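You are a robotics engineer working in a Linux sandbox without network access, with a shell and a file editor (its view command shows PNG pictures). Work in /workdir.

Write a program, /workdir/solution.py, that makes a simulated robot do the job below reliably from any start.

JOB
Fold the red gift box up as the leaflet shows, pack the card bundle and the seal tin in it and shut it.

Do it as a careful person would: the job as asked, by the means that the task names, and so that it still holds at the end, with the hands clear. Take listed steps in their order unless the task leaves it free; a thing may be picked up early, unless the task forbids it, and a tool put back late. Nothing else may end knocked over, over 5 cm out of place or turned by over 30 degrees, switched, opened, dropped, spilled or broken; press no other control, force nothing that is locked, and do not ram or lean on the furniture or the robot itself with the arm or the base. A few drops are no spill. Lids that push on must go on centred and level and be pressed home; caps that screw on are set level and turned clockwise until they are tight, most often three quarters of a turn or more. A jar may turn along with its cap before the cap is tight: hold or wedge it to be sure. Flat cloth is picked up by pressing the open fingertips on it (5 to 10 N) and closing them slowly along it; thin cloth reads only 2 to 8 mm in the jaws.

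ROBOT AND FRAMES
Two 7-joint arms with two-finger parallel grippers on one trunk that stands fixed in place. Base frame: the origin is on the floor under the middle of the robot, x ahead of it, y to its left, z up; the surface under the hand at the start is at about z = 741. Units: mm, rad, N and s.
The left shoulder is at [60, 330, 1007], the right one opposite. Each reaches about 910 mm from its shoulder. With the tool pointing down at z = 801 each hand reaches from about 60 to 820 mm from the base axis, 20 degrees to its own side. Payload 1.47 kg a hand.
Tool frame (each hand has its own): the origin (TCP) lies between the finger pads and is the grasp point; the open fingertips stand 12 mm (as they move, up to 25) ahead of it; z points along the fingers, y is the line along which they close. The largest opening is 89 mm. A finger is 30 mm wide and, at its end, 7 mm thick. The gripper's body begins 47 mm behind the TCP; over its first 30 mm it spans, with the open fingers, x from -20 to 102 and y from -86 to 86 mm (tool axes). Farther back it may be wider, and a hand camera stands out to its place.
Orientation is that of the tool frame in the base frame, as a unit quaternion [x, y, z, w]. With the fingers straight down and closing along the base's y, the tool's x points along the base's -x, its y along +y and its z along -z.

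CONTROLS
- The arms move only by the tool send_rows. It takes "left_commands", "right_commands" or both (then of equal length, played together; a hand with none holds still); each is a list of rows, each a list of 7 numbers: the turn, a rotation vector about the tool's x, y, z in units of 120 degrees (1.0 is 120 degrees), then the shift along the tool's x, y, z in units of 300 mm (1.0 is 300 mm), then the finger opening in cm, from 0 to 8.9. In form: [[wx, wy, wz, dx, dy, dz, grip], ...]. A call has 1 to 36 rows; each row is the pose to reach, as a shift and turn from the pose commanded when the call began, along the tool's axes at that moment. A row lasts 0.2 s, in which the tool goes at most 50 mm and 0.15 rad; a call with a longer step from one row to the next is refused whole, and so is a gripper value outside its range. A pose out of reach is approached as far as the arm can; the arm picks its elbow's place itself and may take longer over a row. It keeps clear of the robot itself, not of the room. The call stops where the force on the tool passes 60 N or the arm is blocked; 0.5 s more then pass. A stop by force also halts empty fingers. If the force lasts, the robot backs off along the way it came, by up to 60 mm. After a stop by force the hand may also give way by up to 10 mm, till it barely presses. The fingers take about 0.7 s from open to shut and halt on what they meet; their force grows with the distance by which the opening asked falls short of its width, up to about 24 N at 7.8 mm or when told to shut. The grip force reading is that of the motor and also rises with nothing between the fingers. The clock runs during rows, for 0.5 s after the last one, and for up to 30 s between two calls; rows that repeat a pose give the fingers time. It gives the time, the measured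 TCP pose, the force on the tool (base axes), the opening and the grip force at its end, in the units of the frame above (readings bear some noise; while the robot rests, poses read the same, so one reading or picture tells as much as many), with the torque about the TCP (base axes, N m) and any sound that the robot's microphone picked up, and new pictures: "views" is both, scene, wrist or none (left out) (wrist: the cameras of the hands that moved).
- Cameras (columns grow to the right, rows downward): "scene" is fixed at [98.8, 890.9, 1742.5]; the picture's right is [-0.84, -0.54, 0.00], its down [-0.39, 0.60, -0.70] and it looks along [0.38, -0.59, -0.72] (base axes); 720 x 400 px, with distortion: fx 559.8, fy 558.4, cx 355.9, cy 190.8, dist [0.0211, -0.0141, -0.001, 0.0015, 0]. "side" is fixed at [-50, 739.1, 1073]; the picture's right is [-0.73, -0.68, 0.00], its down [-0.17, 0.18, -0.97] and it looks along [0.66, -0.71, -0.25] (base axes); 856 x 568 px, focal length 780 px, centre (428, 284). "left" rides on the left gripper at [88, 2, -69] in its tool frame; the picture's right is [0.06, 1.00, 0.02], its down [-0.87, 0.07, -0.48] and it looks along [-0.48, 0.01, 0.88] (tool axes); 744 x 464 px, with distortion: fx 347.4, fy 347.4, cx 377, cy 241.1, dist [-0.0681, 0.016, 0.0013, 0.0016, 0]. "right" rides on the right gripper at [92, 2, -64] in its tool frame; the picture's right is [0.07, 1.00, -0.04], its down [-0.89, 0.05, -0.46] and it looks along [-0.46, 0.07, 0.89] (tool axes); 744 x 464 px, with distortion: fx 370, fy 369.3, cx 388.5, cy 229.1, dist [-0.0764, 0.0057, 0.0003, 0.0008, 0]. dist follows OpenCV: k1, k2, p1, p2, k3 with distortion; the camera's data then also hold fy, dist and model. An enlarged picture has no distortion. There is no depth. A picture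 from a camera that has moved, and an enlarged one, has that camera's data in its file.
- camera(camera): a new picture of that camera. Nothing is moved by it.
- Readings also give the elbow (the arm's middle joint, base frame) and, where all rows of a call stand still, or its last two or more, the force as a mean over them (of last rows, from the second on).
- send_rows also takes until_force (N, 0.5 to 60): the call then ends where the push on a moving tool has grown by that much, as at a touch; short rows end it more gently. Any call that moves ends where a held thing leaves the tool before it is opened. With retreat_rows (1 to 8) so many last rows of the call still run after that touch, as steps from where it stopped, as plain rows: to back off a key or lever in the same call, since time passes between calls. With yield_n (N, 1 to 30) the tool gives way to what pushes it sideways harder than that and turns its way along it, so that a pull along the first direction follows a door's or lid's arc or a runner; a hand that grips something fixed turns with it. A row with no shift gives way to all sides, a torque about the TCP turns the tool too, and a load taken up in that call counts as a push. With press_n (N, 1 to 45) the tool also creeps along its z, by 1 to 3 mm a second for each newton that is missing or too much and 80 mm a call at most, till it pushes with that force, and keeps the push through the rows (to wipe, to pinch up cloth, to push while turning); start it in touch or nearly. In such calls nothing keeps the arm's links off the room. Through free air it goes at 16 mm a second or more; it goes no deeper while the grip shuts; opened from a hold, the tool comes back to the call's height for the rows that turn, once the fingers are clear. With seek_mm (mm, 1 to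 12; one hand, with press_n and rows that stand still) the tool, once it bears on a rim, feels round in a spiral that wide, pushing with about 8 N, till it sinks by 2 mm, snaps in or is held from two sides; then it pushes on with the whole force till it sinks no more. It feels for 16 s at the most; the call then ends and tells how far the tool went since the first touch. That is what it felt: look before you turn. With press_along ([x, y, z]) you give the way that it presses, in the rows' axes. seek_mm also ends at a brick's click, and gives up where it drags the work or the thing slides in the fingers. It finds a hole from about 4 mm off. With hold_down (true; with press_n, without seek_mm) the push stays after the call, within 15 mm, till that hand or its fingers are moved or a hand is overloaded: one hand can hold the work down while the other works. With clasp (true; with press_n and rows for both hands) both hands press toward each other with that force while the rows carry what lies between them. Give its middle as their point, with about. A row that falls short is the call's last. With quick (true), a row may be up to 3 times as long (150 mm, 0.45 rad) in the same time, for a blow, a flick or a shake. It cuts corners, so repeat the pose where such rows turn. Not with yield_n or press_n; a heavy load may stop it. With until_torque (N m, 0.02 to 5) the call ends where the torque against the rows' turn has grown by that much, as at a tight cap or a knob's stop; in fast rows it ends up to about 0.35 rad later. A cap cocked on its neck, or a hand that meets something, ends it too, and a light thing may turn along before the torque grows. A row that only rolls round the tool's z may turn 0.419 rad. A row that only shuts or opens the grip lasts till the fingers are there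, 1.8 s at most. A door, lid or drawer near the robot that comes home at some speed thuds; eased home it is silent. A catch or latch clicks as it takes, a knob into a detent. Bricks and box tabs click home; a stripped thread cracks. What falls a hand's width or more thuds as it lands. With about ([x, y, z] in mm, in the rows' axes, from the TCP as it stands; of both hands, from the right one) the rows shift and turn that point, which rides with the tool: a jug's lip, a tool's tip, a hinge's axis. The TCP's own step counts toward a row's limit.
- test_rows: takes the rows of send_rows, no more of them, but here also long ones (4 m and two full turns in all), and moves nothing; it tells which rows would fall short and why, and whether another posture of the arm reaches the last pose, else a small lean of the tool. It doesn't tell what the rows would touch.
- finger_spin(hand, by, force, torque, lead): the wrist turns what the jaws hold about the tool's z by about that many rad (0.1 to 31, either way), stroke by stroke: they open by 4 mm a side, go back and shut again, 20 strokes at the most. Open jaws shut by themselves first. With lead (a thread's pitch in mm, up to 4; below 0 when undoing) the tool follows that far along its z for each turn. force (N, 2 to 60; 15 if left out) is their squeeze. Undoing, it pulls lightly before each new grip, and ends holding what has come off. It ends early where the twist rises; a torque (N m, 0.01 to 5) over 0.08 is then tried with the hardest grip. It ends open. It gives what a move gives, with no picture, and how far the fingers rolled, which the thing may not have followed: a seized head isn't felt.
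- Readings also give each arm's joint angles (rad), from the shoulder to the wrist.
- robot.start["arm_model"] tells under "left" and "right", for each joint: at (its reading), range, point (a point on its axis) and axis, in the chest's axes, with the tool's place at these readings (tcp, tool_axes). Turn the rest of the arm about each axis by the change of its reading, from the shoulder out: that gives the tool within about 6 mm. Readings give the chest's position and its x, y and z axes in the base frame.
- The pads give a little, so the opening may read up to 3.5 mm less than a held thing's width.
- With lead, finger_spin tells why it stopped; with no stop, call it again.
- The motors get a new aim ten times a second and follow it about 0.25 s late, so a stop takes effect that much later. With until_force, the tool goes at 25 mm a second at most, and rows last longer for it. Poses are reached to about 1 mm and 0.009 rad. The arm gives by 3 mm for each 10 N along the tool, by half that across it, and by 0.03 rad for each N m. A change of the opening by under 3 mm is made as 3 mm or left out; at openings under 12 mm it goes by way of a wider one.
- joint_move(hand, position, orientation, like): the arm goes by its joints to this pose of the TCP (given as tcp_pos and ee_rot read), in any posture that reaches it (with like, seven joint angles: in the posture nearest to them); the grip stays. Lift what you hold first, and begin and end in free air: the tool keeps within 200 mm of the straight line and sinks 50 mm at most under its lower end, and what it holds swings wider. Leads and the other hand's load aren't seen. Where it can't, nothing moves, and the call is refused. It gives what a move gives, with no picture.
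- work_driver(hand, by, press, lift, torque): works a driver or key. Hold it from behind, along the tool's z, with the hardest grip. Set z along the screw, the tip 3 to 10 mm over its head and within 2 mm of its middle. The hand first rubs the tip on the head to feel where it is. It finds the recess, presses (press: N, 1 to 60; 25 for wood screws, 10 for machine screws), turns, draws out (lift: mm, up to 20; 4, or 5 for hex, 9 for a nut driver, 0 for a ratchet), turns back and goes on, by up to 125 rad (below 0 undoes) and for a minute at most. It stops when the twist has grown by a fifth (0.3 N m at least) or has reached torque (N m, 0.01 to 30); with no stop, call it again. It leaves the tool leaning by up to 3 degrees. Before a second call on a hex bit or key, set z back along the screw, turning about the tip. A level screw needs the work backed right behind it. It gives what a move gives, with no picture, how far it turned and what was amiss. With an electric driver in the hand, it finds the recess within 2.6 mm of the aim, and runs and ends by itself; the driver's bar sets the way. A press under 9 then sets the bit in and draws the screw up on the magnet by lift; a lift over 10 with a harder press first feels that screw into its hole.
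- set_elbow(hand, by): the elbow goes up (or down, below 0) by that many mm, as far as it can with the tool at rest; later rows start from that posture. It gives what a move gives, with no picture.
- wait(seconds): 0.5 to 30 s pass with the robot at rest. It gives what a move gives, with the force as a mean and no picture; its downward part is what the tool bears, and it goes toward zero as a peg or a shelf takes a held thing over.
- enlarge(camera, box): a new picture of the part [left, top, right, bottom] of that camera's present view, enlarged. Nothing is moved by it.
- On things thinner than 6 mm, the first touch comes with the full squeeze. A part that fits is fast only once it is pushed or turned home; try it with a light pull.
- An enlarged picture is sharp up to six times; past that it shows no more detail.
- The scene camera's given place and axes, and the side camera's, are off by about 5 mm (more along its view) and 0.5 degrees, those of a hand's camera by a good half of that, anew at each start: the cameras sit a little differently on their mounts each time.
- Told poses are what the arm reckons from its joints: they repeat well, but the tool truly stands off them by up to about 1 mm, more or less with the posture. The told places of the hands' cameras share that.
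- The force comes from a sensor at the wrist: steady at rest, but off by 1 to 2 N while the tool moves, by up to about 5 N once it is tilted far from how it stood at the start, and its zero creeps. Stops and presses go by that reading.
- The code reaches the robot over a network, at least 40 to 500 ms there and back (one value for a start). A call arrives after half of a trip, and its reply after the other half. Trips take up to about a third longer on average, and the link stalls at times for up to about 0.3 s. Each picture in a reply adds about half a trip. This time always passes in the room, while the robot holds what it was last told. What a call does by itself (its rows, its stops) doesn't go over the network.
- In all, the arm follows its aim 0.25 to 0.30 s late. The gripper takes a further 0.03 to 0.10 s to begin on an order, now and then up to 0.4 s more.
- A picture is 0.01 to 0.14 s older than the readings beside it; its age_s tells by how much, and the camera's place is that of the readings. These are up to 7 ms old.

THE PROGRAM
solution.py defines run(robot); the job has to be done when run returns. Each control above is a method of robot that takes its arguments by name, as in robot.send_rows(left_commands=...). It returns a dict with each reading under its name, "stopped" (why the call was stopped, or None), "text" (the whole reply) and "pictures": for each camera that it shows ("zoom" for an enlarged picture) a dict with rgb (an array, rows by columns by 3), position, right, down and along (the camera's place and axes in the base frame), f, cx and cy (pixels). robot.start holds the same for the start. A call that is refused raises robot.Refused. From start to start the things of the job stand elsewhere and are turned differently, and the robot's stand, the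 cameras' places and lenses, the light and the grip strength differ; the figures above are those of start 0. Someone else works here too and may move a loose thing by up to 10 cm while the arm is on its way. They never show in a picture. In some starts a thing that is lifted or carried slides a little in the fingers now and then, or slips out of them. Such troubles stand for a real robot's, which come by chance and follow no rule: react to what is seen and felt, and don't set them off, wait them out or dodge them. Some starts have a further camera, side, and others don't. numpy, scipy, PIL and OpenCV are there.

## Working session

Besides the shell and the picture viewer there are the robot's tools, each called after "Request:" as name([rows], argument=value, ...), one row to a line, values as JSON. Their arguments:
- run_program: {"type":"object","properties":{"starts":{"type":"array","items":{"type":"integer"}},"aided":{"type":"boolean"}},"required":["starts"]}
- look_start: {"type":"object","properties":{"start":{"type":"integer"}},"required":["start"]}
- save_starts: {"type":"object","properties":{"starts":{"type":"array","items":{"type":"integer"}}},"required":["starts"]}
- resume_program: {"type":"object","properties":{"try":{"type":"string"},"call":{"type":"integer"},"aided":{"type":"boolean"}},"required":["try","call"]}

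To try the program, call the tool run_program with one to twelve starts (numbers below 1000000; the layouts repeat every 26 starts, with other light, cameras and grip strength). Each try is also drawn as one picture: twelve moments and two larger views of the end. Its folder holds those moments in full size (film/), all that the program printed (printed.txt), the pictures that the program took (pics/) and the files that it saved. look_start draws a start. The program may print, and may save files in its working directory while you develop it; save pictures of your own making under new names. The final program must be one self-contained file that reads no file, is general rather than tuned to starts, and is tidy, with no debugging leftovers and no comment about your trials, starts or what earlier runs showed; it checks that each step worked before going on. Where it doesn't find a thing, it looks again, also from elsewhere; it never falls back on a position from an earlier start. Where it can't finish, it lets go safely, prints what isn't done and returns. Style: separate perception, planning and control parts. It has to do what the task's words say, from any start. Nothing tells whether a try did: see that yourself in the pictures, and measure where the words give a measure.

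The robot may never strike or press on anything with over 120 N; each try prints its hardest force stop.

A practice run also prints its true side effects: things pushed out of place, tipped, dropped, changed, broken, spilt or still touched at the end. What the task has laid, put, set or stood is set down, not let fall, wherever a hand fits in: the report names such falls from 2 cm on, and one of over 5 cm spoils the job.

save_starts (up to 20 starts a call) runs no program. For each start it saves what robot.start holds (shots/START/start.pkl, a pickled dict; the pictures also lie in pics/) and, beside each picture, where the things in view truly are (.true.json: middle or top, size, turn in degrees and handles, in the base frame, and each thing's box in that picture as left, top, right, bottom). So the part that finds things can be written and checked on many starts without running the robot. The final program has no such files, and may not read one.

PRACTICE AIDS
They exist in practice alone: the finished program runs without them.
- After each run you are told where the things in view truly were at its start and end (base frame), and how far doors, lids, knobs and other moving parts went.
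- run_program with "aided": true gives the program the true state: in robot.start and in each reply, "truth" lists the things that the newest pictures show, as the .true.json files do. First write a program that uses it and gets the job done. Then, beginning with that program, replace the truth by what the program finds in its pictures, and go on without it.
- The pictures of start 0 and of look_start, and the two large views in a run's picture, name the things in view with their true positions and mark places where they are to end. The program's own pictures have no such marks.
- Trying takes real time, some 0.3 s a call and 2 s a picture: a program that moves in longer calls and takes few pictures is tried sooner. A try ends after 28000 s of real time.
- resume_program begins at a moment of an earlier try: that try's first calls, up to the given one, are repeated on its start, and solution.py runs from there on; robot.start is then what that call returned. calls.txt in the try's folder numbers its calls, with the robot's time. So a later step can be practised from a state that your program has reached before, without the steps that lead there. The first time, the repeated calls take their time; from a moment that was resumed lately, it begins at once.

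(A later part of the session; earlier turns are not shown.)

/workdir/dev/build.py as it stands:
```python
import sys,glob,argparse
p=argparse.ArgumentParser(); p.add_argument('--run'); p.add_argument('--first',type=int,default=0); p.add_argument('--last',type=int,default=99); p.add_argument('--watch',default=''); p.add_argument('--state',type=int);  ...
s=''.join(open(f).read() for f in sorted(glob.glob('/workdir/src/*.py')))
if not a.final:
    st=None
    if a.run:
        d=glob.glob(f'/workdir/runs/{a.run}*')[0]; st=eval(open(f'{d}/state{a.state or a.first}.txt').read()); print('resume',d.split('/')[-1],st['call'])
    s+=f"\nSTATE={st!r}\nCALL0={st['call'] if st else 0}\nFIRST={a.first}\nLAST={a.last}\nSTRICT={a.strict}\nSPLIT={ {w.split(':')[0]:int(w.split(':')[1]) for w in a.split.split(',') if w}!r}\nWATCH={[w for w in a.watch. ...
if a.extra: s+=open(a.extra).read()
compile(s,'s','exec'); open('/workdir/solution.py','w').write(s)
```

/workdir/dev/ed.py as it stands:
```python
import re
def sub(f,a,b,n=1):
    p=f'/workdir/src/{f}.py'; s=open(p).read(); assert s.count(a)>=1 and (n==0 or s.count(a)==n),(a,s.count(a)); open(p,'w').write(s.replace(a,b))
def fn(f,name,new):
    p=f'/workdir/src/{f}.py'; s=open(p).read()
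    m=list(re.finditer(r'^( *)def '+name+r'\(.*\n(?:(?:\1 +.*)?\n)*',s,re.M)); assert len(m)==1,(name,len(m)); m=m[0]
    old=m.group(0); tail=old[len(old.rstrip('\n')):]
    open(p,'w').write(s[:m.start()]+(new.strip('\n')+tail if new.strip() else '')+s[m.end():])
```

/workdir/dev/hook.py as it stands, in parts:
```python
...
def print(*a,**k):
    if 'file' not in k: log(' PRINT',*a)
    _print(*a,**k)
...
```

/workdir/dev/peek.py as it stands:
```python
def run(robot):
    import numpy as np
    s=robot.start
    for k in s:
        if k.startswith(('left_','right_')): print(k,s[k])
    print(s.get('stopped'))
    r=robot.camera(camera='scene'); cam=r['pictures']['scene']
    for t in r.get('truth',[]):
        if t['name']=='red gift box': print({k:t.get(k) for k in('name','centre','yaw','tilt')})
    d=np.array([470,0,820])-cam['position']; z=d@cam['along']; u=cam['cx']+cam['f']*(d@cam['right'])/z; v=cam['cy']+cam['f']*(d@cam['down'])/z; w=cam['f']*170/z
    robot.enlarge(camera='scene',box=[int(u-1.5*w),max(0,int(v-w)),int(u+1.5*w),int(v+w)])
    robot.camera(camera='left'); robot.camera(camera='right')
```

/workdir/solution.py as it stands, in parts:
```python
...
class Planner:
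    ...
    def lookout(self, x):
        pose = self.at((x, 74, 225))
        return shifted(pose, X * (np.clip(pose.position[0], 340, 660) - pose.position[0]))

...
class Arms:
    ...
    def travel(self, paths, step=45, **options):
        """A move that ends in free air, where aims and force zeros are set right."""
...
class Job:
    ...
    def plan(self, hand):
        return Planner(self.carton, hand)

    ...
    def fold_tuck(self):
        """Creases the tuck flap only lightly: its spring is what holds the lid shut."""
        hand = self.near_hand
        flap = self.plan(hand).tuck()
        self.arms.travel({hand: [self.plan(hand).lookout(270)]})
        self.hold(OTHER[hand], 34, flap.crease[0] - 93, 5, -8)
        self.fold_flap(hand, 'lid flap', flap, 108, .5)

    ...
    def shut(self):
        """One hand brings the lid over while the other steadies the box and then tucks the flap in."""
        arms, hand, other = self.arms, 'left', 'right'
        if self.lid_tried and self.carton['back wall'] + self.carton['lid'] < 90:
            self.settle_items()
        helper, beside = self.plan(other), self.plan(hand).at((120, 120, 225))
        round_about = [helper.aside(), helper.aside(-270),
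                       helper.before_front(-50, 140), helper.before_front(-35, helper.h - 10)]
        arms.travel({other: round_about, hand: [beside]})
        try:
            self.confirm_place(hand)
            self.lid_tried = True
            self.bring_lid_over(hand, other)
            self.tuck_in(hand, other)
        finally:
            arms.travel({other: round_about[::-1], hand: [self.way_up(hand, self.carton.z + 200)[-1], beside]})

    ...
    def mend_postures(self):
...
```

View /tmp/m.png

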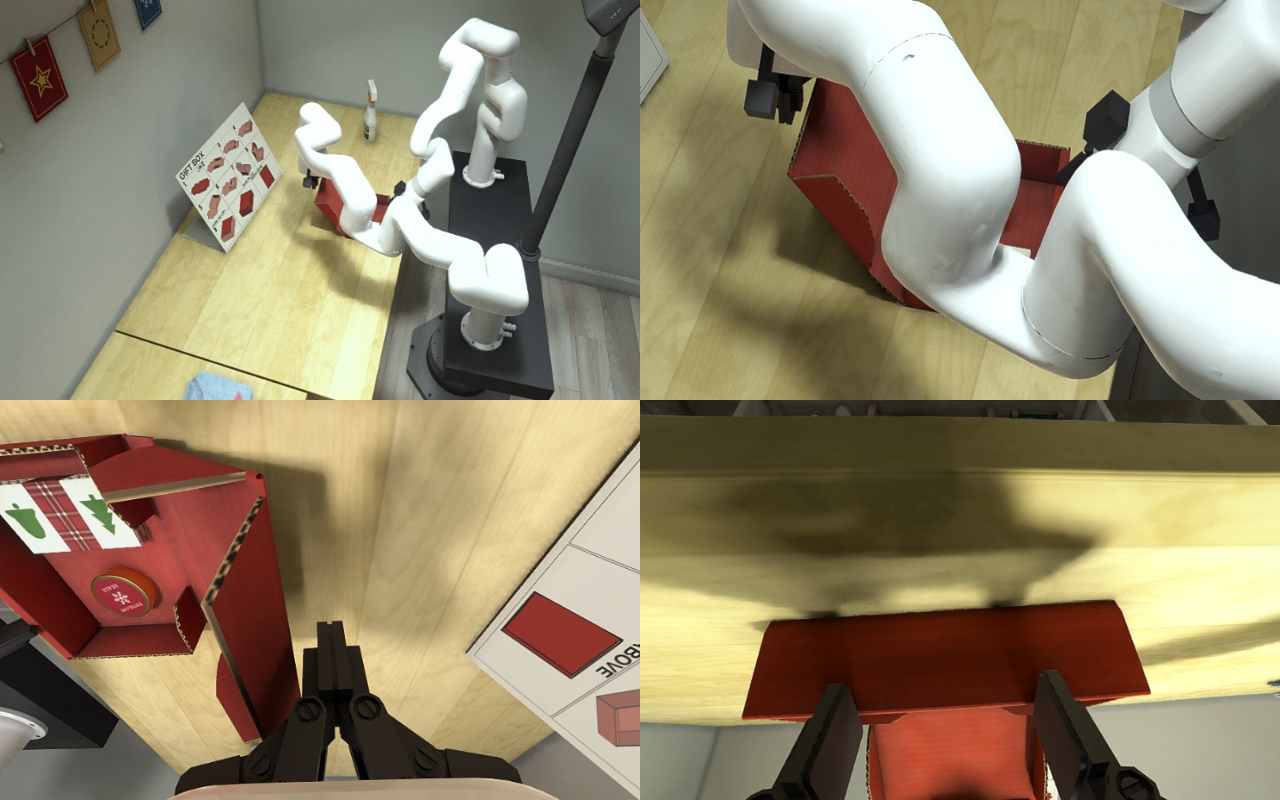

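```bash
cd /workdir && cp dev/peek.py solution.py; grep -n joint_move runs/087_start*/calls.txt runs/081_start*/calls.txt
```

```text
runs/087_start523/calls.txt:155:155 355.5 s joint_move
runs/087_start524/calls.txt:257:257 554.2 s joint_move
runs/087_start527/calls.txt:261:261 652.0 s joint_move
runs/087_start530/calls.txt:193:193 423.6 s joint_move
runs/087_start531/calls.txt:189:189 412.6 s joint_move
runs/087_start533/calls.txt:128:128 283.0 s joint_move
runs/087_start533/calls.txt:219:219 495.5 s joint_move
runs/087_start534/calls.txt:173:173 395.1 s joint_move
runs/087_start535/calls.txt:237:237 530.6 s joint_move
runs/087_start542/calls.txt:285:285 666.9 s joint_move
runs/081_start260/calls.txt:24:24 38.2 s joint_move
runs/081_start260/calls.txt:193:193 445.0 s joint_move
runs/081_start261/calls.txt:151:151 321.1 s joint_move
runs/081_start262/calls.txt:155:155 322.8 s joint_move
runs/081_start263/calls.txt:157:157 344.0 s joint_move
runs/081_start265/calls.txt:23:23 36.2 s joint_move
runs/081_start265/calls.txt:157:157 360.2 s joint_move
runs/081_start266/calls.txt:293:293 630.2 s joint_move
runs/081_start268/calls.txt:231:231 612.2 s joint_move
runs/081_start269/calls.txt:204:204 458.4 s joint_move
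runs/081_start276/calls.txt:210:210 458.6 s joint_move
runs/081_start284/calls.txt:2:2 8.3 s joint_move
runs/081_start284/calls.txt:282:282 627.6 s joint_move
```

Request:
resume_program(try="087_start542", call=272)

```text
start 542: the program ran to its end; ended at 632 s after 4 calls; force stops 0; side effects: none; picture: runs/089_start542/film.png
truly, at the start (base frame, mm): red gift box middle [546.0, 18.0, 751.0], turned -93.0 degrees; card bundle middle [504.0, 251.0, 758.0], turned 132.0 degrees; red gift box inside top [548.0, 18.0, 753.0], turned -93.0 degrees; seal tin middle [531.0, -247.0, 759.0], turned -87.0 degrees; red gift box left front ear middle [457.0, 135.0, 751.0], turned to -0.0 degrees (shut 90.0, open 0.0); red gift box right front ear middle [446.0, -89.0, 751.0], turned to -0.0 degrees (shut 90.0, open 0.0); red gift box left side middle [552.0, 130.0, 751.0], turned to 0.0 degrees (shut 90.0, open 0.0); red gift box right side middle [541.0, -94.0, 751.0], turned to 0.0 degrees (shut 90.0, open 0.0); red gift box inner wall middle [405.0, 25.0, 751.0], turned to -0.0 degrees (shut 90.0, open 0.0); red gift box wall top middle [431.0, 24.0, 751.0], turned to -0.0 degrees (shut 90.0, open 0.0); red gift box front wall middle [457.0, 23.0, 751.0], turned to -0.0 degrees (shut 90.0, open 0.0); red gift box left back ear middle [641.0, 126.0, 751.0], turned to 0.0 degrees (shut 90.0, open 0.0); red gift box right back ear middle [630.0, -98.0, 751.0], turned to 0.0 degrees (shut 90.0, open 0.0); stamp cleaner bottle middle [529.0, -476.0, 862.0], turned 110.0 degrees; red gift box back wall middle [636.0, 14.0, 751.0], turned to -0.0 degrees (shut 90.0, open 0.0); red gift box right lid wing middle [718.0, -91.0, 751.0], turned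 to 0.0 degrees (shut 90.0, open 0.0)
truly, at the end (base frame, mm): red gift box middle [463.0, -1.0, 751.0], turned -90.0 degrees; card bundle middle [466.0, 41.0, 761.0], turned 180.0 degrees; red gift box inside top [465.0, -1.0, 753.0], turned -90.0 degrees; seal tin middle [468.0, -36.0, 762.0], turned -162.0 degrees; red gift box front wall middle [396.0, 0.0, 774.0], turned to 89.4 degrees (shut 90.0, open 0.0); red gift box wall top middle [399.0, 0.0, 797.0], turned to 93.9 degrees (shut 90.0, open 0.0); red gift box inner wall middle [403.0, 0.0, 774.0], turned to 85.2 degrees (shut 90.0, open 0.0); red gift box right front ear middle [399.0, -58.0, 774.0], turned to 89.6 degrees (shut 90.0, open 0.0); red gift box left front ear middle [400.0, 57.0, 774.0], turned to 89.6 degrees (shut 90.0, open 0.0); red gift box right side middle [463.0, -90.0, 774.0], turned to 89.7 degrees (shut 90.0, open 0.0); red gift box left side middle [463.0, 89.0, 774.0], turned to 89.7 degrees (shut 90.0, open 0.0); red gift box left lid wing middle [591.0, 84.0, 843.0], turned to 90.8 degrees (shut 90.0, open 0.0); red gift box lid flap middle [636.0, -1.0, 895.0], turned to 55.1 degrees (shut 90.0, open 0.0); red gift box left back ear middle [526.0, 63.0, 774.0], turned to 90.1 degrees (shut 90.0, open 0.0); red gift box right back ear middle [526.0, -64.0, 774.0], turned to 89.6 degrees (shut 90.0, open 0.0); red gift box lid middle [602.0, -1.0, 830.0], turned to 7.3 degrees (shut 90.0, open 0.0)
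truly, parts that move: red gift box left front ear turns from 90 (shut) to 0 (open) degrees: -0 at the start, -21.2 to 153.4 on the way, 89.6 at the end; red gift box right front ear turns from 90 (shut) to 0 (open) degrees: -0 at the start, -23.7 to 155.6 on the way, 89.6 at the end; red gift box left side turns from 90 (shut) to 0 (open) degrees: 0 at the start, 0 to 143.5 on the way, 89.7 at the end; red gift box right side turns from 90 (shut) to 0 (open) degrees: 0 at the start, 0 to 144.4 on the way, 89.7 at the end; red gift box inner wall turns from 90 (shut) to 0 (open) degrees: -0 at the start, -0.1 to 108.8 on the way, 85.2 at the end; red gift box wall top turns from 90 (shut) to 0 (open) degrees: -0 at the start, -0 to 93.9 on the way, 93.9 at the end; red gift box front wall turns from 90 (shut) to 0 (open) degrees: -0 at the start, -0 to 92.7 on the way, 89.4 at the end; red gift box left back ear turns from 90 (shut) to 0 (open) degrees: 0 at the start, -21.2 to 158.5 on the way, 90.1 at the end
left_tcp_pos [584.0, 119.0, 998.6]
left_ee_rot [0.708, 0.706, -0.002, 0.001]
left_contact_force [0.4, 0.6, 0.8]
left_moment [-0.08, 0.06, 0.0]
left_width 0.0
left_gripper_force 19.4
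left_joint angles [2.683, -0.538, -2.033, 1.538, -0.483, 1.368, 2.258]
left_elbow [233.9, 363.0, 1247.1]
right_tcp_pos [339.5, -0.1, 790.1]
right_ee_rot [0.001, 0.954, 0.0, 0.3]
right_contact_force [0.2, 0.1, -0.5]
right_moment [-0.02, -0.03, -0.01]
right_width 76.0
right_gripper_force 0.0
right_joint angles [0.665, 0.166, 0.333, 2.508, -1.405, 0.56, -0.887]
right_elbow [126.0, -257.1, 1288.1]
None
```

Request:
resume_program(try="087_start542", call=278)

```text
start 542: the program ran to its end; ended at 648 s after 4 calls; force stops 0; side effects: gift box front is still touched; gift box lid is still touched; picture: runs/090_start542/film.png
truly, at the start (base frame, mm): red gift box middle [546.0, 18.0, 751.0], turned -93.0 degrees; card bundle middle [504.0, 251.0, 758.0], turned 132.0 degrees; red gift box inside top [548.0, 18.0, 753.0], turned -93.0 degrees; seal tin middle [531.0, -247.0, 759.0], turned -87.0 degrees; red gift box left front ear middle [457.0, 135.0, 751.0], turned to -0.0 degrees (shut 90.0, open 0.0); red gift box right front ear middle [446.0, -89.0, 751.0], turned to -0.0 degrees (shut 90.0, open 0.0); red gift box left side middle [552.0, 130.0, 751.0], turned to 0.0 degrees (shut 90.0, open 0.0); red gift box right side middle [541.0, -94.0, 751.0], turned to 0.0 degrees (shut 90.0, open 0.0); red gift box inner wall middle [405.0, 25.0, 751.0], turned to -0.0 degrees (shut 90.0, open 0.0); red gift box wall top middle [431.0, 24.0, 751.0], turned to -0.0 degrees (shut 90.0, open 0.0); red gift box front wall middle [457.0, 23.0, 751.0], turned to -0.0 degrees (shut 90.0, open 0.0); red gift box left back ear middle [641.0, 126.0, 751.0], turned to 0.0 degrees (shut 90.0, open 0.0); red gift box right back ear middle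 [630.0, -98.0, 751.0], turned to 0.0 degrees (shut 90.0, open 0.0); stamp cleaner bottle middle [529.0, -476.0, 862.0], turned 110.0 degrees; red gift box back wall middle [636.0, 14.0, 751.0], turned to -0.0 degrees (shut 90.0, open 0.0); red gift box right lid wing middle [718.0, -91.0, 751.0], turned to 0.0 degrees (shut 90.0, open 0.0)
truly, at the end (base frame, mm): red gift box middle [463.0, -1.0, 751.0], turned -90.0 degrees; card bundle middle [466.0, 41.0, 761.0], turned 180.0 degrees; seal tin middle [468.0, -36.0, 762.0], turned -163.0 degrees; red gift box wall top middle [399.0, 0.0, 797.0], turned to 93.9 degrees (shut 90.0, open 0.0); red gift box lid flap middle [467.0, -1.0, 896.0], turned to 55.1 degrees (shut 90.0, open 0.0); red gift box front wall middle [396.0, 0.0, 774.0], turned to 89.4 degrees (shut 90.0, open 0.0); red gift box inner wall middle [403.0, 0.0, 774.0], turned to 85.2 degrees (shut 90.0, open 0.0); red gift box left front ear middle [400.0, 57.0, 774.0], turned to 89.6 degrees (shut 90.0, open 0.0); red gift box lid middle [518.0, -1.0, 844.0], turned to 60.6 degrees (shut 90.0, open 0.0); red gift box left lid wing middle [503.0, 84.0, 837.0], turned to 90.7 degrees (shut 90.0, open 0.0); red gift box right lid wing middle [502.0, -86.0, 837.0], turned to 88.9 degrees (shut 90.0, open 0.0); red gift box right side middle [462.0, -90.0, 774.0], turned to 89.7 degrees (shut 90.0, open 0.0); red gift box left side middle [463.0, 89.0, 774.0], turned to 89.7 degrees (shut 90.0, open 0.0); red gift box back wall middle [540.0, -1.0, 771.0], turned to 61.6 degrees (shut 90.0, open 0.0); red gift box left back ear middle [526.0, 63.0, 774.0], turned to 90.2 degrees (shut 90.0, open 0.0); red gift box right back ear middle [526.0, -65.0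, 774.0], turned to 89.6 degrees (shut 90.0, open 0.0)
truly, parts that move: red gift box left front ear turns from 90 (shut) to 0 (open) degrees: -0 at the start, -0 to 89.6 on the way, 89.6 at the end; red gift box right front ear turns from 90 (shut) to 0 (open) degrees: -0 at the start, -0 to -0 on the way, -0 at the end; red gift box left side turns from 90 (shut) to 0 (open) degrees: 0 at the start, 0 to 89.7 on the way, 89.7 at the end; red gift box right side turns from 90 (shut) to 0 (open) degrees: 0 at the start, 0 to 89.7 on the way, 89.7 at the end; red gift box inner wall turns from 90 (shut) to 0 (open) degrees: -0 at the start, -0 to 85.2 on the way, 85.2 at the end; red gift box wall top turns from 90 (shut) to 0 (open) degrees: -0 at the start, -0 to 93.9 on the way, 93.9 at the end; red gift box front wall turns from 90 (shut) to 0 (open) degrees: -0 at the start, -0 to 89.4 on the way, 89.4 at the end; red gift box left back ear turns from 90 (shut) to 0 (open) degrees: 0 at the start, 0 to 90.5 on the way, 90.2 at the end
left_tcp_pos [498.2, 0.0, 913.1]
left_ee_rot [0.705, 0.709, 0.001, 0.008]
left_contact_force [-0.1, 0.9, 3.2]
left_moment [-0.1, 0.07, -0.02]
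left_width 0.0
left_gripper_force 19.4
left_joint angles [2.735, -1.274, -1.417, 1.724, -1.262, 1.658, 2.934]
left_elbow [335.9, 392.0, 1100.1]
right_tcp_pos [381.5, -0.2, 808.6]
right_ee_rot [0.001, 0.953, -0.002, 0.301]
right_contact_force [-1.0, -0.7, 0.8]
right_moment [0.0, -0.02, -0.01]
right_width 76.0
right_gripper_force 0.1
right_joint angles [0.609, 0.166, 0.295, 2.447, -1.363, 0.527, -1.026]
right_elbow [131.0, -261.1, 1288.1]
stopped in row 13 (left hand): the force on the tool changed by as much as was asked; the commanded pose now lies on the row's line, as far along as the tool got
```

```bash
cd /workdir && cp dev/solution_087.py solution.py
```

```text
(no output)
```

```bash
cd /workdir && python - <<'E'
import sys; sys.path.insert(0,'dev')
from ed import *
sub('e_job','''        arms.travel({other: round_about, hand: [beside]})
''','''        arms.travel({other: round_about[:1], hand: [beside]})
        self.mend_postures()
        arms.travel({other: round_about[1:]})
''')
sub('e_job','''        self.arms.travel({hand: [self.plan(hand).lookout(270)]})
''','''        self.arms.travel({hand: [self.plan(hand).lookout(270)]})
        self.mend_postures()
''')
E
python dev/build.py --final && awk 'length>120' solution.py; diff dev/solution_087.py solution.py; cp solution.py dev/solution_091.py; rm -rf src_091; cp -r src src_091
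python - <<'E'
import re
s=open('/workdir/solution.py').read()
print([n for n in set(re.findall(r'def (\w+)',s))|set(re.findall(r'^([A-Z_]+) =',s,re.M)) if len(re.findall(r'\b'+n+r'\b',s))<2], re.findall(r'open\(|truth|pickle',s))
E
```

```text
1285a1286
>         self.mend_postures()
1414c1415,1417
<         arms.travel({other: round_about, hand: [beside]})
---
>         arms.travel({other: round_about[:1], hand: [beside]})
>         self.mend_postures()
>         arms.travel({other: round_about[1:]})
['run'] []
```

Request:
run_program(starts=[780,781,782,783,785,786,788,789,796,799,801,802])

```text
start 780: the program ran to its end; ended at 764 s after 311 calls; force stops 0; side effects: none; picture: runs/091_start780/film.png
truly, at the start (base frame, mm): red gift box middle [456.0, 4.0, 743.0], turned -108.0 degrees; card bundle middle [396.0, 317.0, 749.0], turned -128.0 degrees; red gift box inside top [458.0, 4.0, 744.0], turned -108.0 degrees; seal tin middle [467.0, -189.0, 749.0], turned -96.0 degrees; red gift box right side middle [422.0, -102.0, 743.0], turned to 0.0 degrees (shut 90.0, open 0.0); red gift box right back ear middle [511.0, -131.0, 743.0], turned to 0.0 degrees (shut 90.0, open 0.0); red gift box right front ear middle [329.0, -72.0, 743.0], turned to -0.0 degrees (shut 90.0, open 0.0); red gift box back wall middle [546.0, -25.0, 743.0], turned to -0.0 degrees (shut 90.0, open 0.0); red gift box left front ear middle [397.0, 141.0, 743.0], turned to -0.0 degrees (shut 90.0, open 0.0); red gift box left side middle [491.0, 111.0, 743.0], turned to 0.0 degrees (shut 90.0, open 0.0); red gift box right lid wing middle [602.0, -149.0, 743.0], turned to 0.0 degrees (shut 90.0, open 0.0); red gift box front wall middle [367.0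, 33.0, 743.0], turned to -0.0 degrees (shut 90.0, open 0.0); red gift box wall top middle [341.0, 42.0, 743.0], turned to -0.0 degrees (shut 90.0, open 0.0); red gift box lid middle [630.0, -52.0, 743.0], turned to 0.0 degrees (shut 90.0, open 0.0); red gift box left back ear middle [580.0, 82.0, 743.0], turned to 0.0 degrees (shut 90.0, open 0.0); red gift box inner wall middle [315.0, 50.0, 743.0], turned to 0.0 degrees (shut 90.0, open 0.0)
truly, at the end (base frame, mm): red gift box middle [434.0, 11.0, 743.0], turned -90.0 degrees; card bundle middle [438.0, 53.0, 752.0], turned 180.0 degrees; red gift box inside top [436.0, 11.0, 744.0], turned -90.0 degrees; seal tin middle [437.0, -21.0, 752.0], turned -171.0 degrees; red gift box right back ear middle [500.0, -50.0, 767.0], turned to 89.4 degrees (shut 90.0, open 0.0); red gift box left back ear middle [501.0, 72.0, 767.0], turned to 89.4 degrees (shut 90.0, open 0.0); red gift box back wall middle [505.0, 11.0, 767.0], turned to 87.4 degrees (shut 90.0, open 0.0); red gift box lid middle [441.0, 11.0, 790.0], turned to 93.3 degrees (shut 90.0, open 0.0); red gift box right lid wing middle [438.0, -73.0, 772.0], turned to 88.9 degrees (shut 90.0, open 0.0); red gift box left lid wing middle [439.0, 95.0, 772.0], turned to 89.1 degrees (shut 90.0, open 0.0); red gift box right side middle [433.0, -77.0, 767.0], turned to 89.7 degrees (shut 90.0, open 0.0); red gift box left side middle [435.0, 99.0, 767.0], turned to 89.7 degrees (shut 90.0, open 0.0); red gift box wall top middle [367.0, 12.0, 790.0], turned to 93.7 degrees (shut 90.0, open 0.0); red gift box right front ear middle [367.0, -45.0, 767.0], turned to 89.6 degrees (shut 90.0, open 0.0); red gift box left front ear middle [367.0, 69.0, 767.0],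 turned to 89.6 degrees (shut 90.0, open 0.0); red gift box lid flap middle [375.0, 12.0, 769.0], turned to 86.3 degrees (shut 90.0, open 0.0)
truly, parts that move: red gift box right side turns from 90 (shut) to 0 (open) degrees: 0 at the start, 0 to 145 on the way, 89.7 at the end; red gift box right back ear turns from 90 (shut) to 0 (open) degrees: 0 at the start, -25 to 158.1 on the way, 89.4 at the end; red gift box right front ear turns from 90 (shut) to 0 (open) degrees: -0 at the start, -25 to 153.4 on the way, 89.6 at the end; red gift box back wall turns from 90 (shut) to 0 (open) degrees: -0 at the start, -0.8 to 91.9 on the way, 87.4 at the end; red gift box left front ear turns from 90 (shut) to 0 (open) degrees: -0 at the start, -23.9 to 154.2 on the way, 89.6 at the end; red gift box left side turns from 90 (shut) to 0 (open) degrees: 0 at the start, 0 to 144.6 on the way, 89.7 at the end; red gift box right lid wing turns from 90 (shut) to 0 (open) degrees: 0 at the start, 0 to 153.3 on the way, 88.9 at the end; red gift box front wall turns from 90 (shut) to 0 (open) degrees: -0 at the start, -0 to 92 on the way, 89.4 at the end
Packing the card bundle: the card bundle slipped from the fingers
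The box is folded, packed and shut.

start 781: the program ran to its end; ended at 634 s after 295 calls; force stops 0; side effects: none; picture: runs/091_start781/film.png
truly, at the start (base frame, mm): red gift box middle [486.0, -21.0, 738.0], turned -74.0 degrees; card bundle middle [534.0, 280.0, 744.0], turned 27.0 degrees; red gift box inside top [488.0, -20.0, 739.0], turned -74.0 degrees; seal tin middle [488.0, -236.0, 745.0], turned -62.0 degrees; red gift box left back ear middle [533.0, 108.0, 738.0], turned to 0.0 degrees (shut 90.0, open 0.0); red gift box right side middle [517.0, -128.0, 738.0], turned to 0.0 degrees (shut 90.0, open 0.0); red gift box left side middle [456.0, 86.0, 738.0], turned to 0.0 degrees (shut 90.0, open 0.0); red gift box right back ear middle [594.0, -105.0, 738.0], turned to 0.0 degrees (shut 90.0, open 0.0); stamp cleaner bottle middle [793.0, -374.0, 849.0], turned 44.0 degrees; red gift box right front ear middle [433.0, -151.0, 738.0], turned to -0.0 degrees (shut 90.0, open 0.0); red gift box left lid wing middle [612.0, 120.0, 738.0], turned to 0.0 degrees (shut 90.0, open 0.0); red gift box left front ear middle [372.0, 62.0, 738.0], turned to -0.0 degrees (shut 90.0, open 0.0); red gift box right lid wing middle [668.0, -73.0, 738.0], turned to 0.0 degrees (shut 90.0, open 0.0); red gift box back wall middle [564.0, 1.0, 738.0], turned to -0.0 degrees (shut 90.0, open 0.0); red gift box lid middle [637.0, 22.0, 738.0], turned to -0.0 degrees (shut 90.0, open 0.0); red gift box front wall middle [408.0, -43.0, 738.0], turned to -0.0 degrees (shut 90.0, open 0.0)
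truly, at the end (base frame, mm): red gift box middle [434.0, 0.0, 738.0], turned -90.0 degrees; card bundle middle [438.0, 42.0, 747.0], turned -1.0 degrees; red gift box inside top [436.0, 0.0, 739.0], turned -90.0 degrees; seal tin middle [439.0, -35.0, 748.0], turned -138.0 degrees; red gift box left back ear middle [490.0, 63.0, 760.0], turned to 89.4 degrees (shut 90.0, open 0.0); red gift box right back ear middle [490.0, -64.0, 760.0], turned to 89.4 degrees (shut 90.0, open 0.0); red gift box back wall middle [494.0, -1.0, 760.0], turned to 87.2 degrees (shut 90.0, open 0.0); red gift box lid middle [441.0, 0.0, 781.0], turned to 93.9 degrees (shut 90.0, open 0.0); red gift box left lid wing middle [440.0, 84.0, 765.0], turned to 90.4 degrees (shut 90.0, open 0.0); red gift box right lid wing middle [439.0, -85.0, 765.0], turned to 89.0 degrees (shut 90.0, open 0.0); red gift box left side middle [435.0, 88.0, 760.0], turned to 89.7 degrees (shut 90.0, open 0.0); red gift box right side middle [434.0, -89.0, 760.0], turned to 89.7 degrees (shut 90.0, open 0.0); red gift box wall top middle [379.0, 0.0, 782.0], turned to 93.9 degrees (shut 90.0, open 0.0); red gift box left front ear middle [379.0, 57.0, 760.0], turned to 89.6 degrees (shut 90.0, open 0.0); red gift box right front ear middle [378.0, -57.0, 760.0], turned to 89.6 degrees (shut 90.0, open 0.0); red gift box lid flap middle [387.0, 0.0, 762.0], turned to 85.6 degrees (shut 90.0, open 0.0)
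truly, parts that move: red gift box left back ear turns from 90 (shut) to 0 (open) degrees: 0 at the start, -25.8 to 158.8 on the way, 89.4 at the end; red gift box right side turns from 90 (shut) to 0 (open) degrees: 0 at the start, 0 to 145 on the way, 89.7 at the end; red gift box left side turns from 90 (shut) to 0 (open) degrees: 0 at the start, 0 to 145.2 on the way, 89.7 at the end; red gift box right back ear turns from 90 (shut) to 0 (open) degrees: 0 at the start, -25.3 to 157.4 on the way, 89.4 at the end; red gift box right front ear turns from 90 (shut) to 0 (open) degrees: -0 at the start, -25.3 to 155.7 on the way, 89.6 at the end; red gift box left lid wing turns from 90 (shut) to 0 (open) degrees: 0 at the start, 0 to 155.9 on the way, 90.4 at the end; red gift box left front ear turns from 90 (shut) to 0 (open) degrees: -0 at the start, -25.8 to 156.2 on the way, 89.6 at the end; red gift box right lid wing turns from 90 (shut) to 0 (open) degrees: 0 at the start, 0 to 153.5 on the way, 89 at the end
The box is folded, packed and shut.

start 782: the program ran to its end; ended at 659 s after 300 calls; force stops 0; side effects: none; picture: runs/091_start782/film.png
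truly, at the start (base frame, mm): red gift box middle [489.0, -80.0, 733.0], turned -44.0 degrees; card bundle middle [466.0, 249.0, 740.0], turned -122.0 degrees; red gift box inside top [491.0, -78.0, 735.0], turned -44.0 degrees; seal tin middle [559.0, -235.0, 741.0], turned -93.0 degrees; red gift box inner wall middle [394.0, -176.0, 733.0], turned to 0.0 degrees (shut 90.0, open 0.0); red gift box wall top middle [412.0, -158.0, 733.0], turned to -0.0 degrees (shut 90.0, open 0.0); red gift box right front ear middle [501.0, -215.0, 733.0], turned to -0.0 degrees (shut 90.0, open 0.0); red gift box front wall middle [430.0, -140.0, 733.0], turned to -0.0 degrees (shut 90.0, open 0.0); red gift box left back ear middle [475.0, 53.0, 733.0], turned to 0.0 degrees (shut 90.0, open 0.0); red gift box left side middle [416.0, -7.0, 733.0], turned to 0.0 degrees (shut 90.0, open 0.0); red gift box left front ear middle [353.0, -70.0, 733.0], turned to -0.0 degrees (shut 90.0, open 0.0); red gift box left lid wing middle [541.0, 105.0, 733.0], turned to 0.0 degrees (shut 90.0, open 0.0); red gift box right side middle [563.0, -152.0, 733.0], turned to 0.0 degrees (shut 90.0, open 0.0); red gift box back wall middle [549.0, -19.0, 733.0], turned to -0.0 degrees (shut 90.0, open 0.0); red gift box lid middle [605.0, 38.0, 733.0], turned to -0.0 degrees (shut 90.0, open 0.0); red gift box right back ear middle [622.0, -92.0, 733.0], turned to 0.0 degrees (shut 90.0, open 0.0)
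truly, at the end (base frame, mm): red gift box middle [433.0, 2.0, 733.0], turned -90.0 degrees; card bundle middle [439.0, 35.0, 743.0], turned 179.0 degrees; red gift box inside top [435.0, 2.0, 735.0], turned -90.0 degrees; seal tin middle [437.0, -34.0, 744.0], turned -169.0 degrees; red gift box left back ear middle [494.0, 58.0, 755.0], turned to 89.3 degrees (shut 90.0, open 0.0); red gift box right back ear middle [493.0, -56.0, 755.0], turned to 89.3 degrees (shut 90.0, open 0.0); red gift box back wall middle [498.0, 1.0, 755.0], turned to 87.2 degrees (shut 90.0, open 0.0); red gift box lid middle [441.0, 1.0, 776.0], turned to 94.0 degrees (shut 90.0, open 0.0); red gift box left lid wing middle [439.0, 79.0, 760.0], turned to 88.0 degrees (shut 90.0, open 0.0); red gift box right lid wing middle [438.0, -76.0, 760.0], turned to 88.3 degrees (shut 90.0, open 0.0); red gift box left side middle [434.0, 83.0, 755.0], turned to 89.7 degrees (shut 90.0, open 0.0); red gift box right side middle [433.0, -80.0, 755.0], turned to 89.7 degrees (shut 90.0, open 0.0); red gift box wall top middle [373.0, 2.0, 777.0], turned to 94.4 degrees (shut 90.0, open 0.0); red gift box left front ear middle [374.0, 54.0, 755.0], turned to 89.6 degrees (shut 90.0, open 0.0); red gift box right front ear middle [373.0, -51.0, 755.0], turned to 89.6 degrees (shut 90.0, open 0.0); red gift box lid flap middle [382.0, 2.0, 757.0], turned to 85.5 degrees (shut 90.0, open 0.0)
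truly, parts that move: red gift box inner wall turns from 90 (shut) to 0 (open) degrees: 0 at the start, 0 to 108.9 on the way, 84.6 at the end; red gift box wall top turns from 90 (shut) to 0 (open) degrees: -0 at the start, -0 to 97.2 on the way, 94.4 at the end; red gift box right front ear turns from 90 (shut) to 0 (open) degrees: -0 at the start, -20.9 to 157.5 on the way, 89.6 at the end; red gift box front wall turns from 90 (shut) to 0 (open) degrees: -0 at the start, -0 to 92.7 on the way, 89.4 at the end; red gift box left back ear turns from 90 (shut) to 0 (open) degrees: 0 at the start, -22.7 to 156.2 on the way, 89.3 at the end; red gift box left side turns from 90 (shut) to 0 (open) degrees: 0 at the start, 0 to 144.1 on the way, 89.7 at the end; red gift box left front ear turns from 90 (shut) to 0 (open) degrees: -0 at the start, -22.8 to 154.6 on the way, 89.6 at the end; red gift box left lid wing turns from 90 (shut) to 0 (open) degrees: 0 at the start, 0 to 153.4 on the way, 88 at the end
The box is folded, packed and shut.

start 783: the program ran to its end; ended at 690 s after 296 calls; force stops 0; side effects: none; picture: runs/091_start783/film.png
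truly, at the start (base frame, mm): red gift box middle [579.0, 41.0, 735.0], turned -118.0 degrees; card bundle middle [646.0, 281.0, 741.0], turned 129.0 degrees; red gift box inside top [581.0, 40.0, 736.0], turned -118.0 degrees; seal tin middle [594.0, -235.0, 742.0], turned -80.0 degrees; red gift box right side middle [530.0, -51.0, 735.0], turned to -0.0 degrees (shut 90.0, open 0.0); red gift box right front ear middle [450.0, -8.0, 735.0], turned to -0.0 degrees (shut 90.0, open 0.0); red gift box right back ear middle [609.0, -94.0, 735.0], turned to 0.0 degrees (shut 90.0, open 0.0); red gift box inner wall middle [450.0, 111.0, 735.0], turned to -0.0 degrees (shut 90.0, open 0.0); red gift box front wall middle [499.0, 84.0, 735.0], turned to -0.0 degrees (shut 90.0, open 0.0); red gift box wall top middle [474.0, 97.0, 735.0], turned to -0.0 degrees (shut 90.0, open 0.0); red gift box left front ear middle [549.0, 175.0, 735.0], turned to -0.0 degrees (shut 90.0, open 0.0); red gift box right lid wing middle [692.0, -126.0, 735.0], turned to 0.0 degrees (shut 90.0, open 0.0); red gift box back wall middle [659.0, -2.0, 735.0], turned to -0.0 degrees (shut 90.0, open 0.0); red gift box left side middle [628.0, 132.0, 735.0], turned to -0.0 degrees (shut 90.0, open 0.0); red gift box lid middle [734.0, -43.0, 735.0], turned to -0.0 degrees (shut 90.0, open 0.0); red gift box left back ear middle [708.0, 89.0, 735.0], turned to 0.0 degrees (shut 90.0, open 0.0)
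truly, at the end (base frame, mm): red gift box middle [473.0, -1.0, 735.0], turned -90.0 degrees; card bundle middle [478.0, 31.0, 744.0], turned 180.0 degrees; red gift box inside top [475.0, -1.0, 736.0], turned -90.0 degrees; seal tin middle [479.0, -34.0, 745.0], turned -156.0 degrees; red gift box right back ear middle [535.0, -52.0, 760.0], turned to 89.4 degrees (shut 90.0, open 0.0); red gift box left back ear middle [536.0, 49.0, 760.0], turned to 89.4 degrees (shut 90.0, open 0.0); red gift box back wall middle [540.0, -1.0, 760.0], turned to 87.5 degrees (shut 90.0, open 0.0); red gift box lid middle [480.0, -1.0, 784.0], turned to 92.9 degrees (shut 90.0, open 0.0); red gift box right lid wing middle [477.0, -75.0, 766.0], turned to 90.3 degrees (shut 90.0, open 0.0); red gift box left lid wing middle [478.0, 73.0, 766.0], turned to 89.9 degrees (shut 90.0, open 0.0); red gift box right side middle [473.0, -80.0, 760.0], turned to 89.8 degrees (shut 90.0, open 0.0); red gift box left side middle [474.0, 78.0, 760.0], turned to 89.8 degrees (shut 90.0, open 0.0); red gift box wall top middle [411.0, -1.0, 785.0], turned to 94.4 degrees (shut 90.0, open 0.0); red gift box lid flap middle [419.0, -1.0, 763.0], turned to 86.7 degrees (shut 90.0, open 0.0); red gift box right front ear middle [411.0, -51.0, 760.0], turned to 89.6 degrees (shut 90.0, open 0.0); red gift box left front ear middle [411.0, 50.0, 760.0], turned to 89.6 degrees (shut 90.0, open 0.0)
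truly, parts that move: red gift box right side turns from 90 (shut) to 0 (open) degrees: -0 at the start, -0 to 144.6 on the way, 89.8 at the end; red gift box right front ear turns from 90 (shut) to 0 (open) degrees: -0 at the start, -23.8 to 154.7 on the way, 89.6 at the end; red gift box right back ear turns from 90 (shut) to 0 (open) degrees: 0 at the start, -23.7 to 158.7 on the way, 89.4 at the end; red gift box inner wall turns from 90 (shut) to 0 (open) degrees: -0 at the start, -0 to 108.7 on the way, 84.8 at the end; red gift box front wall turns from 90 (shut) to 0 (open) degrees: -0 at the start, -0 to 90.7 on the way, 89.5 at the end; red gift box wall top turns from 90 (shut) to 0 (open) degrees: -0 at the start, -0 to 98.3 on the way, 94.4 at the end; red gift box left front ear turns from 90 (shut) to 0 (open) degrees: -0 at the start, -23.1 to 157 on the way, 89.6 at the end; red gift box right lid wing turns from 90 (shut) to 0 (open) degrees: 0 at the start, 0 to 155.2 on the way, 90.3 at the end
The box is folded, packed and shut.

start 785: the program ran to its end; ended at 707 s after 310 calls; force stops 0; side effects: none; picture: runs/091_start785/film.png
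truly, at the start (base frame, mm): red gift box middle [469.0, -49.0, 739.0], turned -85.0 degrees; card bundle middle [485.0, 241.0, 746.0], turned 91.0 degrees; red gift box inside top [471.0, -49.0, 741.0], turned -85.0 degrees; seal tin middle [458.0, -237.0, 746.0], turned -139.0 degrees; red gift box left side middle [459.0, 65.0, 739.0], turned to -0.0 degrees (shut 90.0, open 0.0); red gift box left front ear middle [367.0, 56.0, 739.0], turned to -0.0 degrees (shut 90.0, open 0.0); stamp cleaner bottle middle [425.0, 435.0, 850.0], turned -105.0 degrees; red gift box left back ear middle [548.0, 72.0, 739.0], turned to 0.0 degrees (shut 90.0, open 0.0); red gift box right front ear middle [387.0, -171.0, 739.0], turned to -0.0 degrees (shut 90.0, open 0.0); red gift box right side middle [479.0, -163.0, 739.0], turned to -0.0 degrees (shut 90.0, open 0.0); red gift box left lid wing middle [637.0, 69.0, 739.0], turned to 0.0 degrees (shut 90.0, open 0.0); red gift box front wall middle [380.0, -57.0, 739.0], turned to -0.0 degrees (shut 90.0, open 0.0); red gift box wall top middle [351.0, -60.0, 739.0], turned to -0.0 degrees (shut 90.0, open 0.0); red gift box back wall middle [559.0, -41.0, 739.0], turned to -0.0 degrees (shut 90.0, open 0.0); red gift box inner wall middle [322.0, -62.0, 739.0], turned to -0.0 degrees (shut 90.0, open 0.0); red gift box right back ear middle [568.0, -155.0, 739.0], turned to 0.0 degrees (shut 90.0, open 0.0)
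truly, at the end (base frame, mm): red gift box middle [428.0, 2.0, 739.0], turned -90.0 degrees; card bundle middle [435.0, 44.0, 749.0], turned 0.0 degrees; red gift box inside top [430.0, 2.0, 741.0], turned -90.0 degrees; seal tin middle [435.0, -31.0, 749.0], turned 146.0 degrees; red gift box left back ear middle [489.0, 61.0, 765.0], turned to 89.5 degrees (shut 90.0, open 0.0); red gift box right back ear middle [489.0, -58.0, 765.0], turned to 89.5 degrees (shut 90.0, open 0.0); red gift box back wall middle [494.0, 1.0, 765.0], turned to 87.5 degrees (shut 90.0, open 0.0); red gift box lid middle [435.0, 2.0, 790.0], turned to 92.9 degrees (shut 90.0, open 0.0); red gift box right lid wing middle [432.0, -83.0, 771.0], turned to 88.2 degrees (shut 90.0, open 0.0); red gift box left lid wing middle [433.0, 86.0, 771.0], turned to 88.8 degrees (shut 90.0, open 0.0); red gift box right side middle [428.0, -87.0, 765.0], turned to 90.1 degrees (shut 90.0, open 0.0); red gift box left side middle [429.0, 90.0, 765.0], turned to 89.9 degrees (shut 90.0, open 0.0); red gift box wall top middle [367.0, 2.0, 791.0], turned to 94.3 degrees (shut 90.0, open 0.0); red gift box right front ear middle [367.0, -55.0, 765.0], turned to 89.6 degrees (shut 90.0, open 0.0); red gift box left front ear middle [367.0, 59.0, 765.0], turned to 89.6 degrees (shut 90.0, open 0.0); red gift box lid flap middle [375.0, 2.0, 769.0], turned to 86.8 degrees (shut 90.0, open 0.0)
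truly, parts that move: red gift box left side turns from 90 (shut) to 0 (open) degrees: -0 at the start, -0 to 146.6 on the way, 89.9 at the end; red gift box left front ear turns from 90 (shut) to 0 (open) degrees: -0 at the start, -27.9 to 155 on the way, 89.6 at the end; red gift box left back ear turns from 90 (shut) to 0 (open) degrees: 0 at the start, -27.9 to 159.2 on the way, 89.5 at the end; red gift box right front ear turns from 90 (shut) to 0 (open) degrees: -0 at the start, -27.9 to 159.3 on the way, 89.6 at the end; red gift box right side turns from 90 (shut) to 0 (open) degrees: -0 at the start, -0 to 146.2 on the way, 90.1 at the end; red gift box left lid wing turns from 90 (shut) to 0 (open) degrees: 0 at the start, 0 to 154.8 on the way, 88.8 at the end; red gift box front wall turns from 90 (shut) to 0 (open) degrees: -0 at the start, -0 to 90.6 on the way, 89.5 at the end; red gift box wall top turns from 90 (shut) to 0 (open) degrees: -0 at the start, -0 to 97.5 on the way, 94.3 at the end
Shutting the lid: the lid is caught
The box is folded, packed and shut.

start 786: the program ran to its end; ended at 645 s after 299 calls; force stops 0; side effects: none; picture: runs/091_start786/film.png
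truly, at the start (base frame, mm): red gift box middle [453.0, 1.0, 749.0], turned -100.0 degrees; card bundle middle [483.0, 199.0, 756.0], turned -112.0 degrees; red gift box inside top [455.0, 1.0, 750.0], turned -100.0 degrees; seal tin middle [469.0, -218.0, 755.0], turned -97.0 degrees; red gift box right back ear middle [520.0, -120.0, 749.0], turned to 0.0 degrees (shut 90.0, open 0.0); red gift box right side middle [434.0, -104.0, 749.0], turned to 0.0 degrees (shut 90.0, open 0.0); red gift box right lid wing middle [607.0, -125.0, 749.0], turned to 0.0 degrees (shut 90.0, open 0.0); red gift box back wall middle [540.0, -14.0, 749.0], turned to -0.0 degrees (shut 90.0, open 0.0); red gift box right front ear middle [342.0, -88.0, 749.0], turned to -0.0 degrees (shut 90.0, open 0.0); red gift box lid middle [622.0, -29.0, 749.0], turned to -0.0 degrees (shut 90.0, open 0.0); red gift box left side middle [472.0, 107.0, 749.0], turned to 0.0 degrees (shut 90.0, open 0.0); red gift box left front ear middle [381.0, 123.0, 749.0], turned to -0.0 degrees (shut 90.0, open 0.0); red gift box front wall middle [366.0, 17.0, 749.0], turned to -0.0 degrees (shut 90.0, open 0.0); red gift box left back ear middle [558.0, 91.0, 749.0], turned to 0.0 degrees (shut 90.0, open 0.0); red gift box lid flap middle [699.0, -43.0, 749.0], turned to 0.0 degrees (shut 90.0, open 0.0); red gift box wall top middle [341.0, 22.0, 749.0], turned to -0.0 degrees (shut 90.0, open 0.0)
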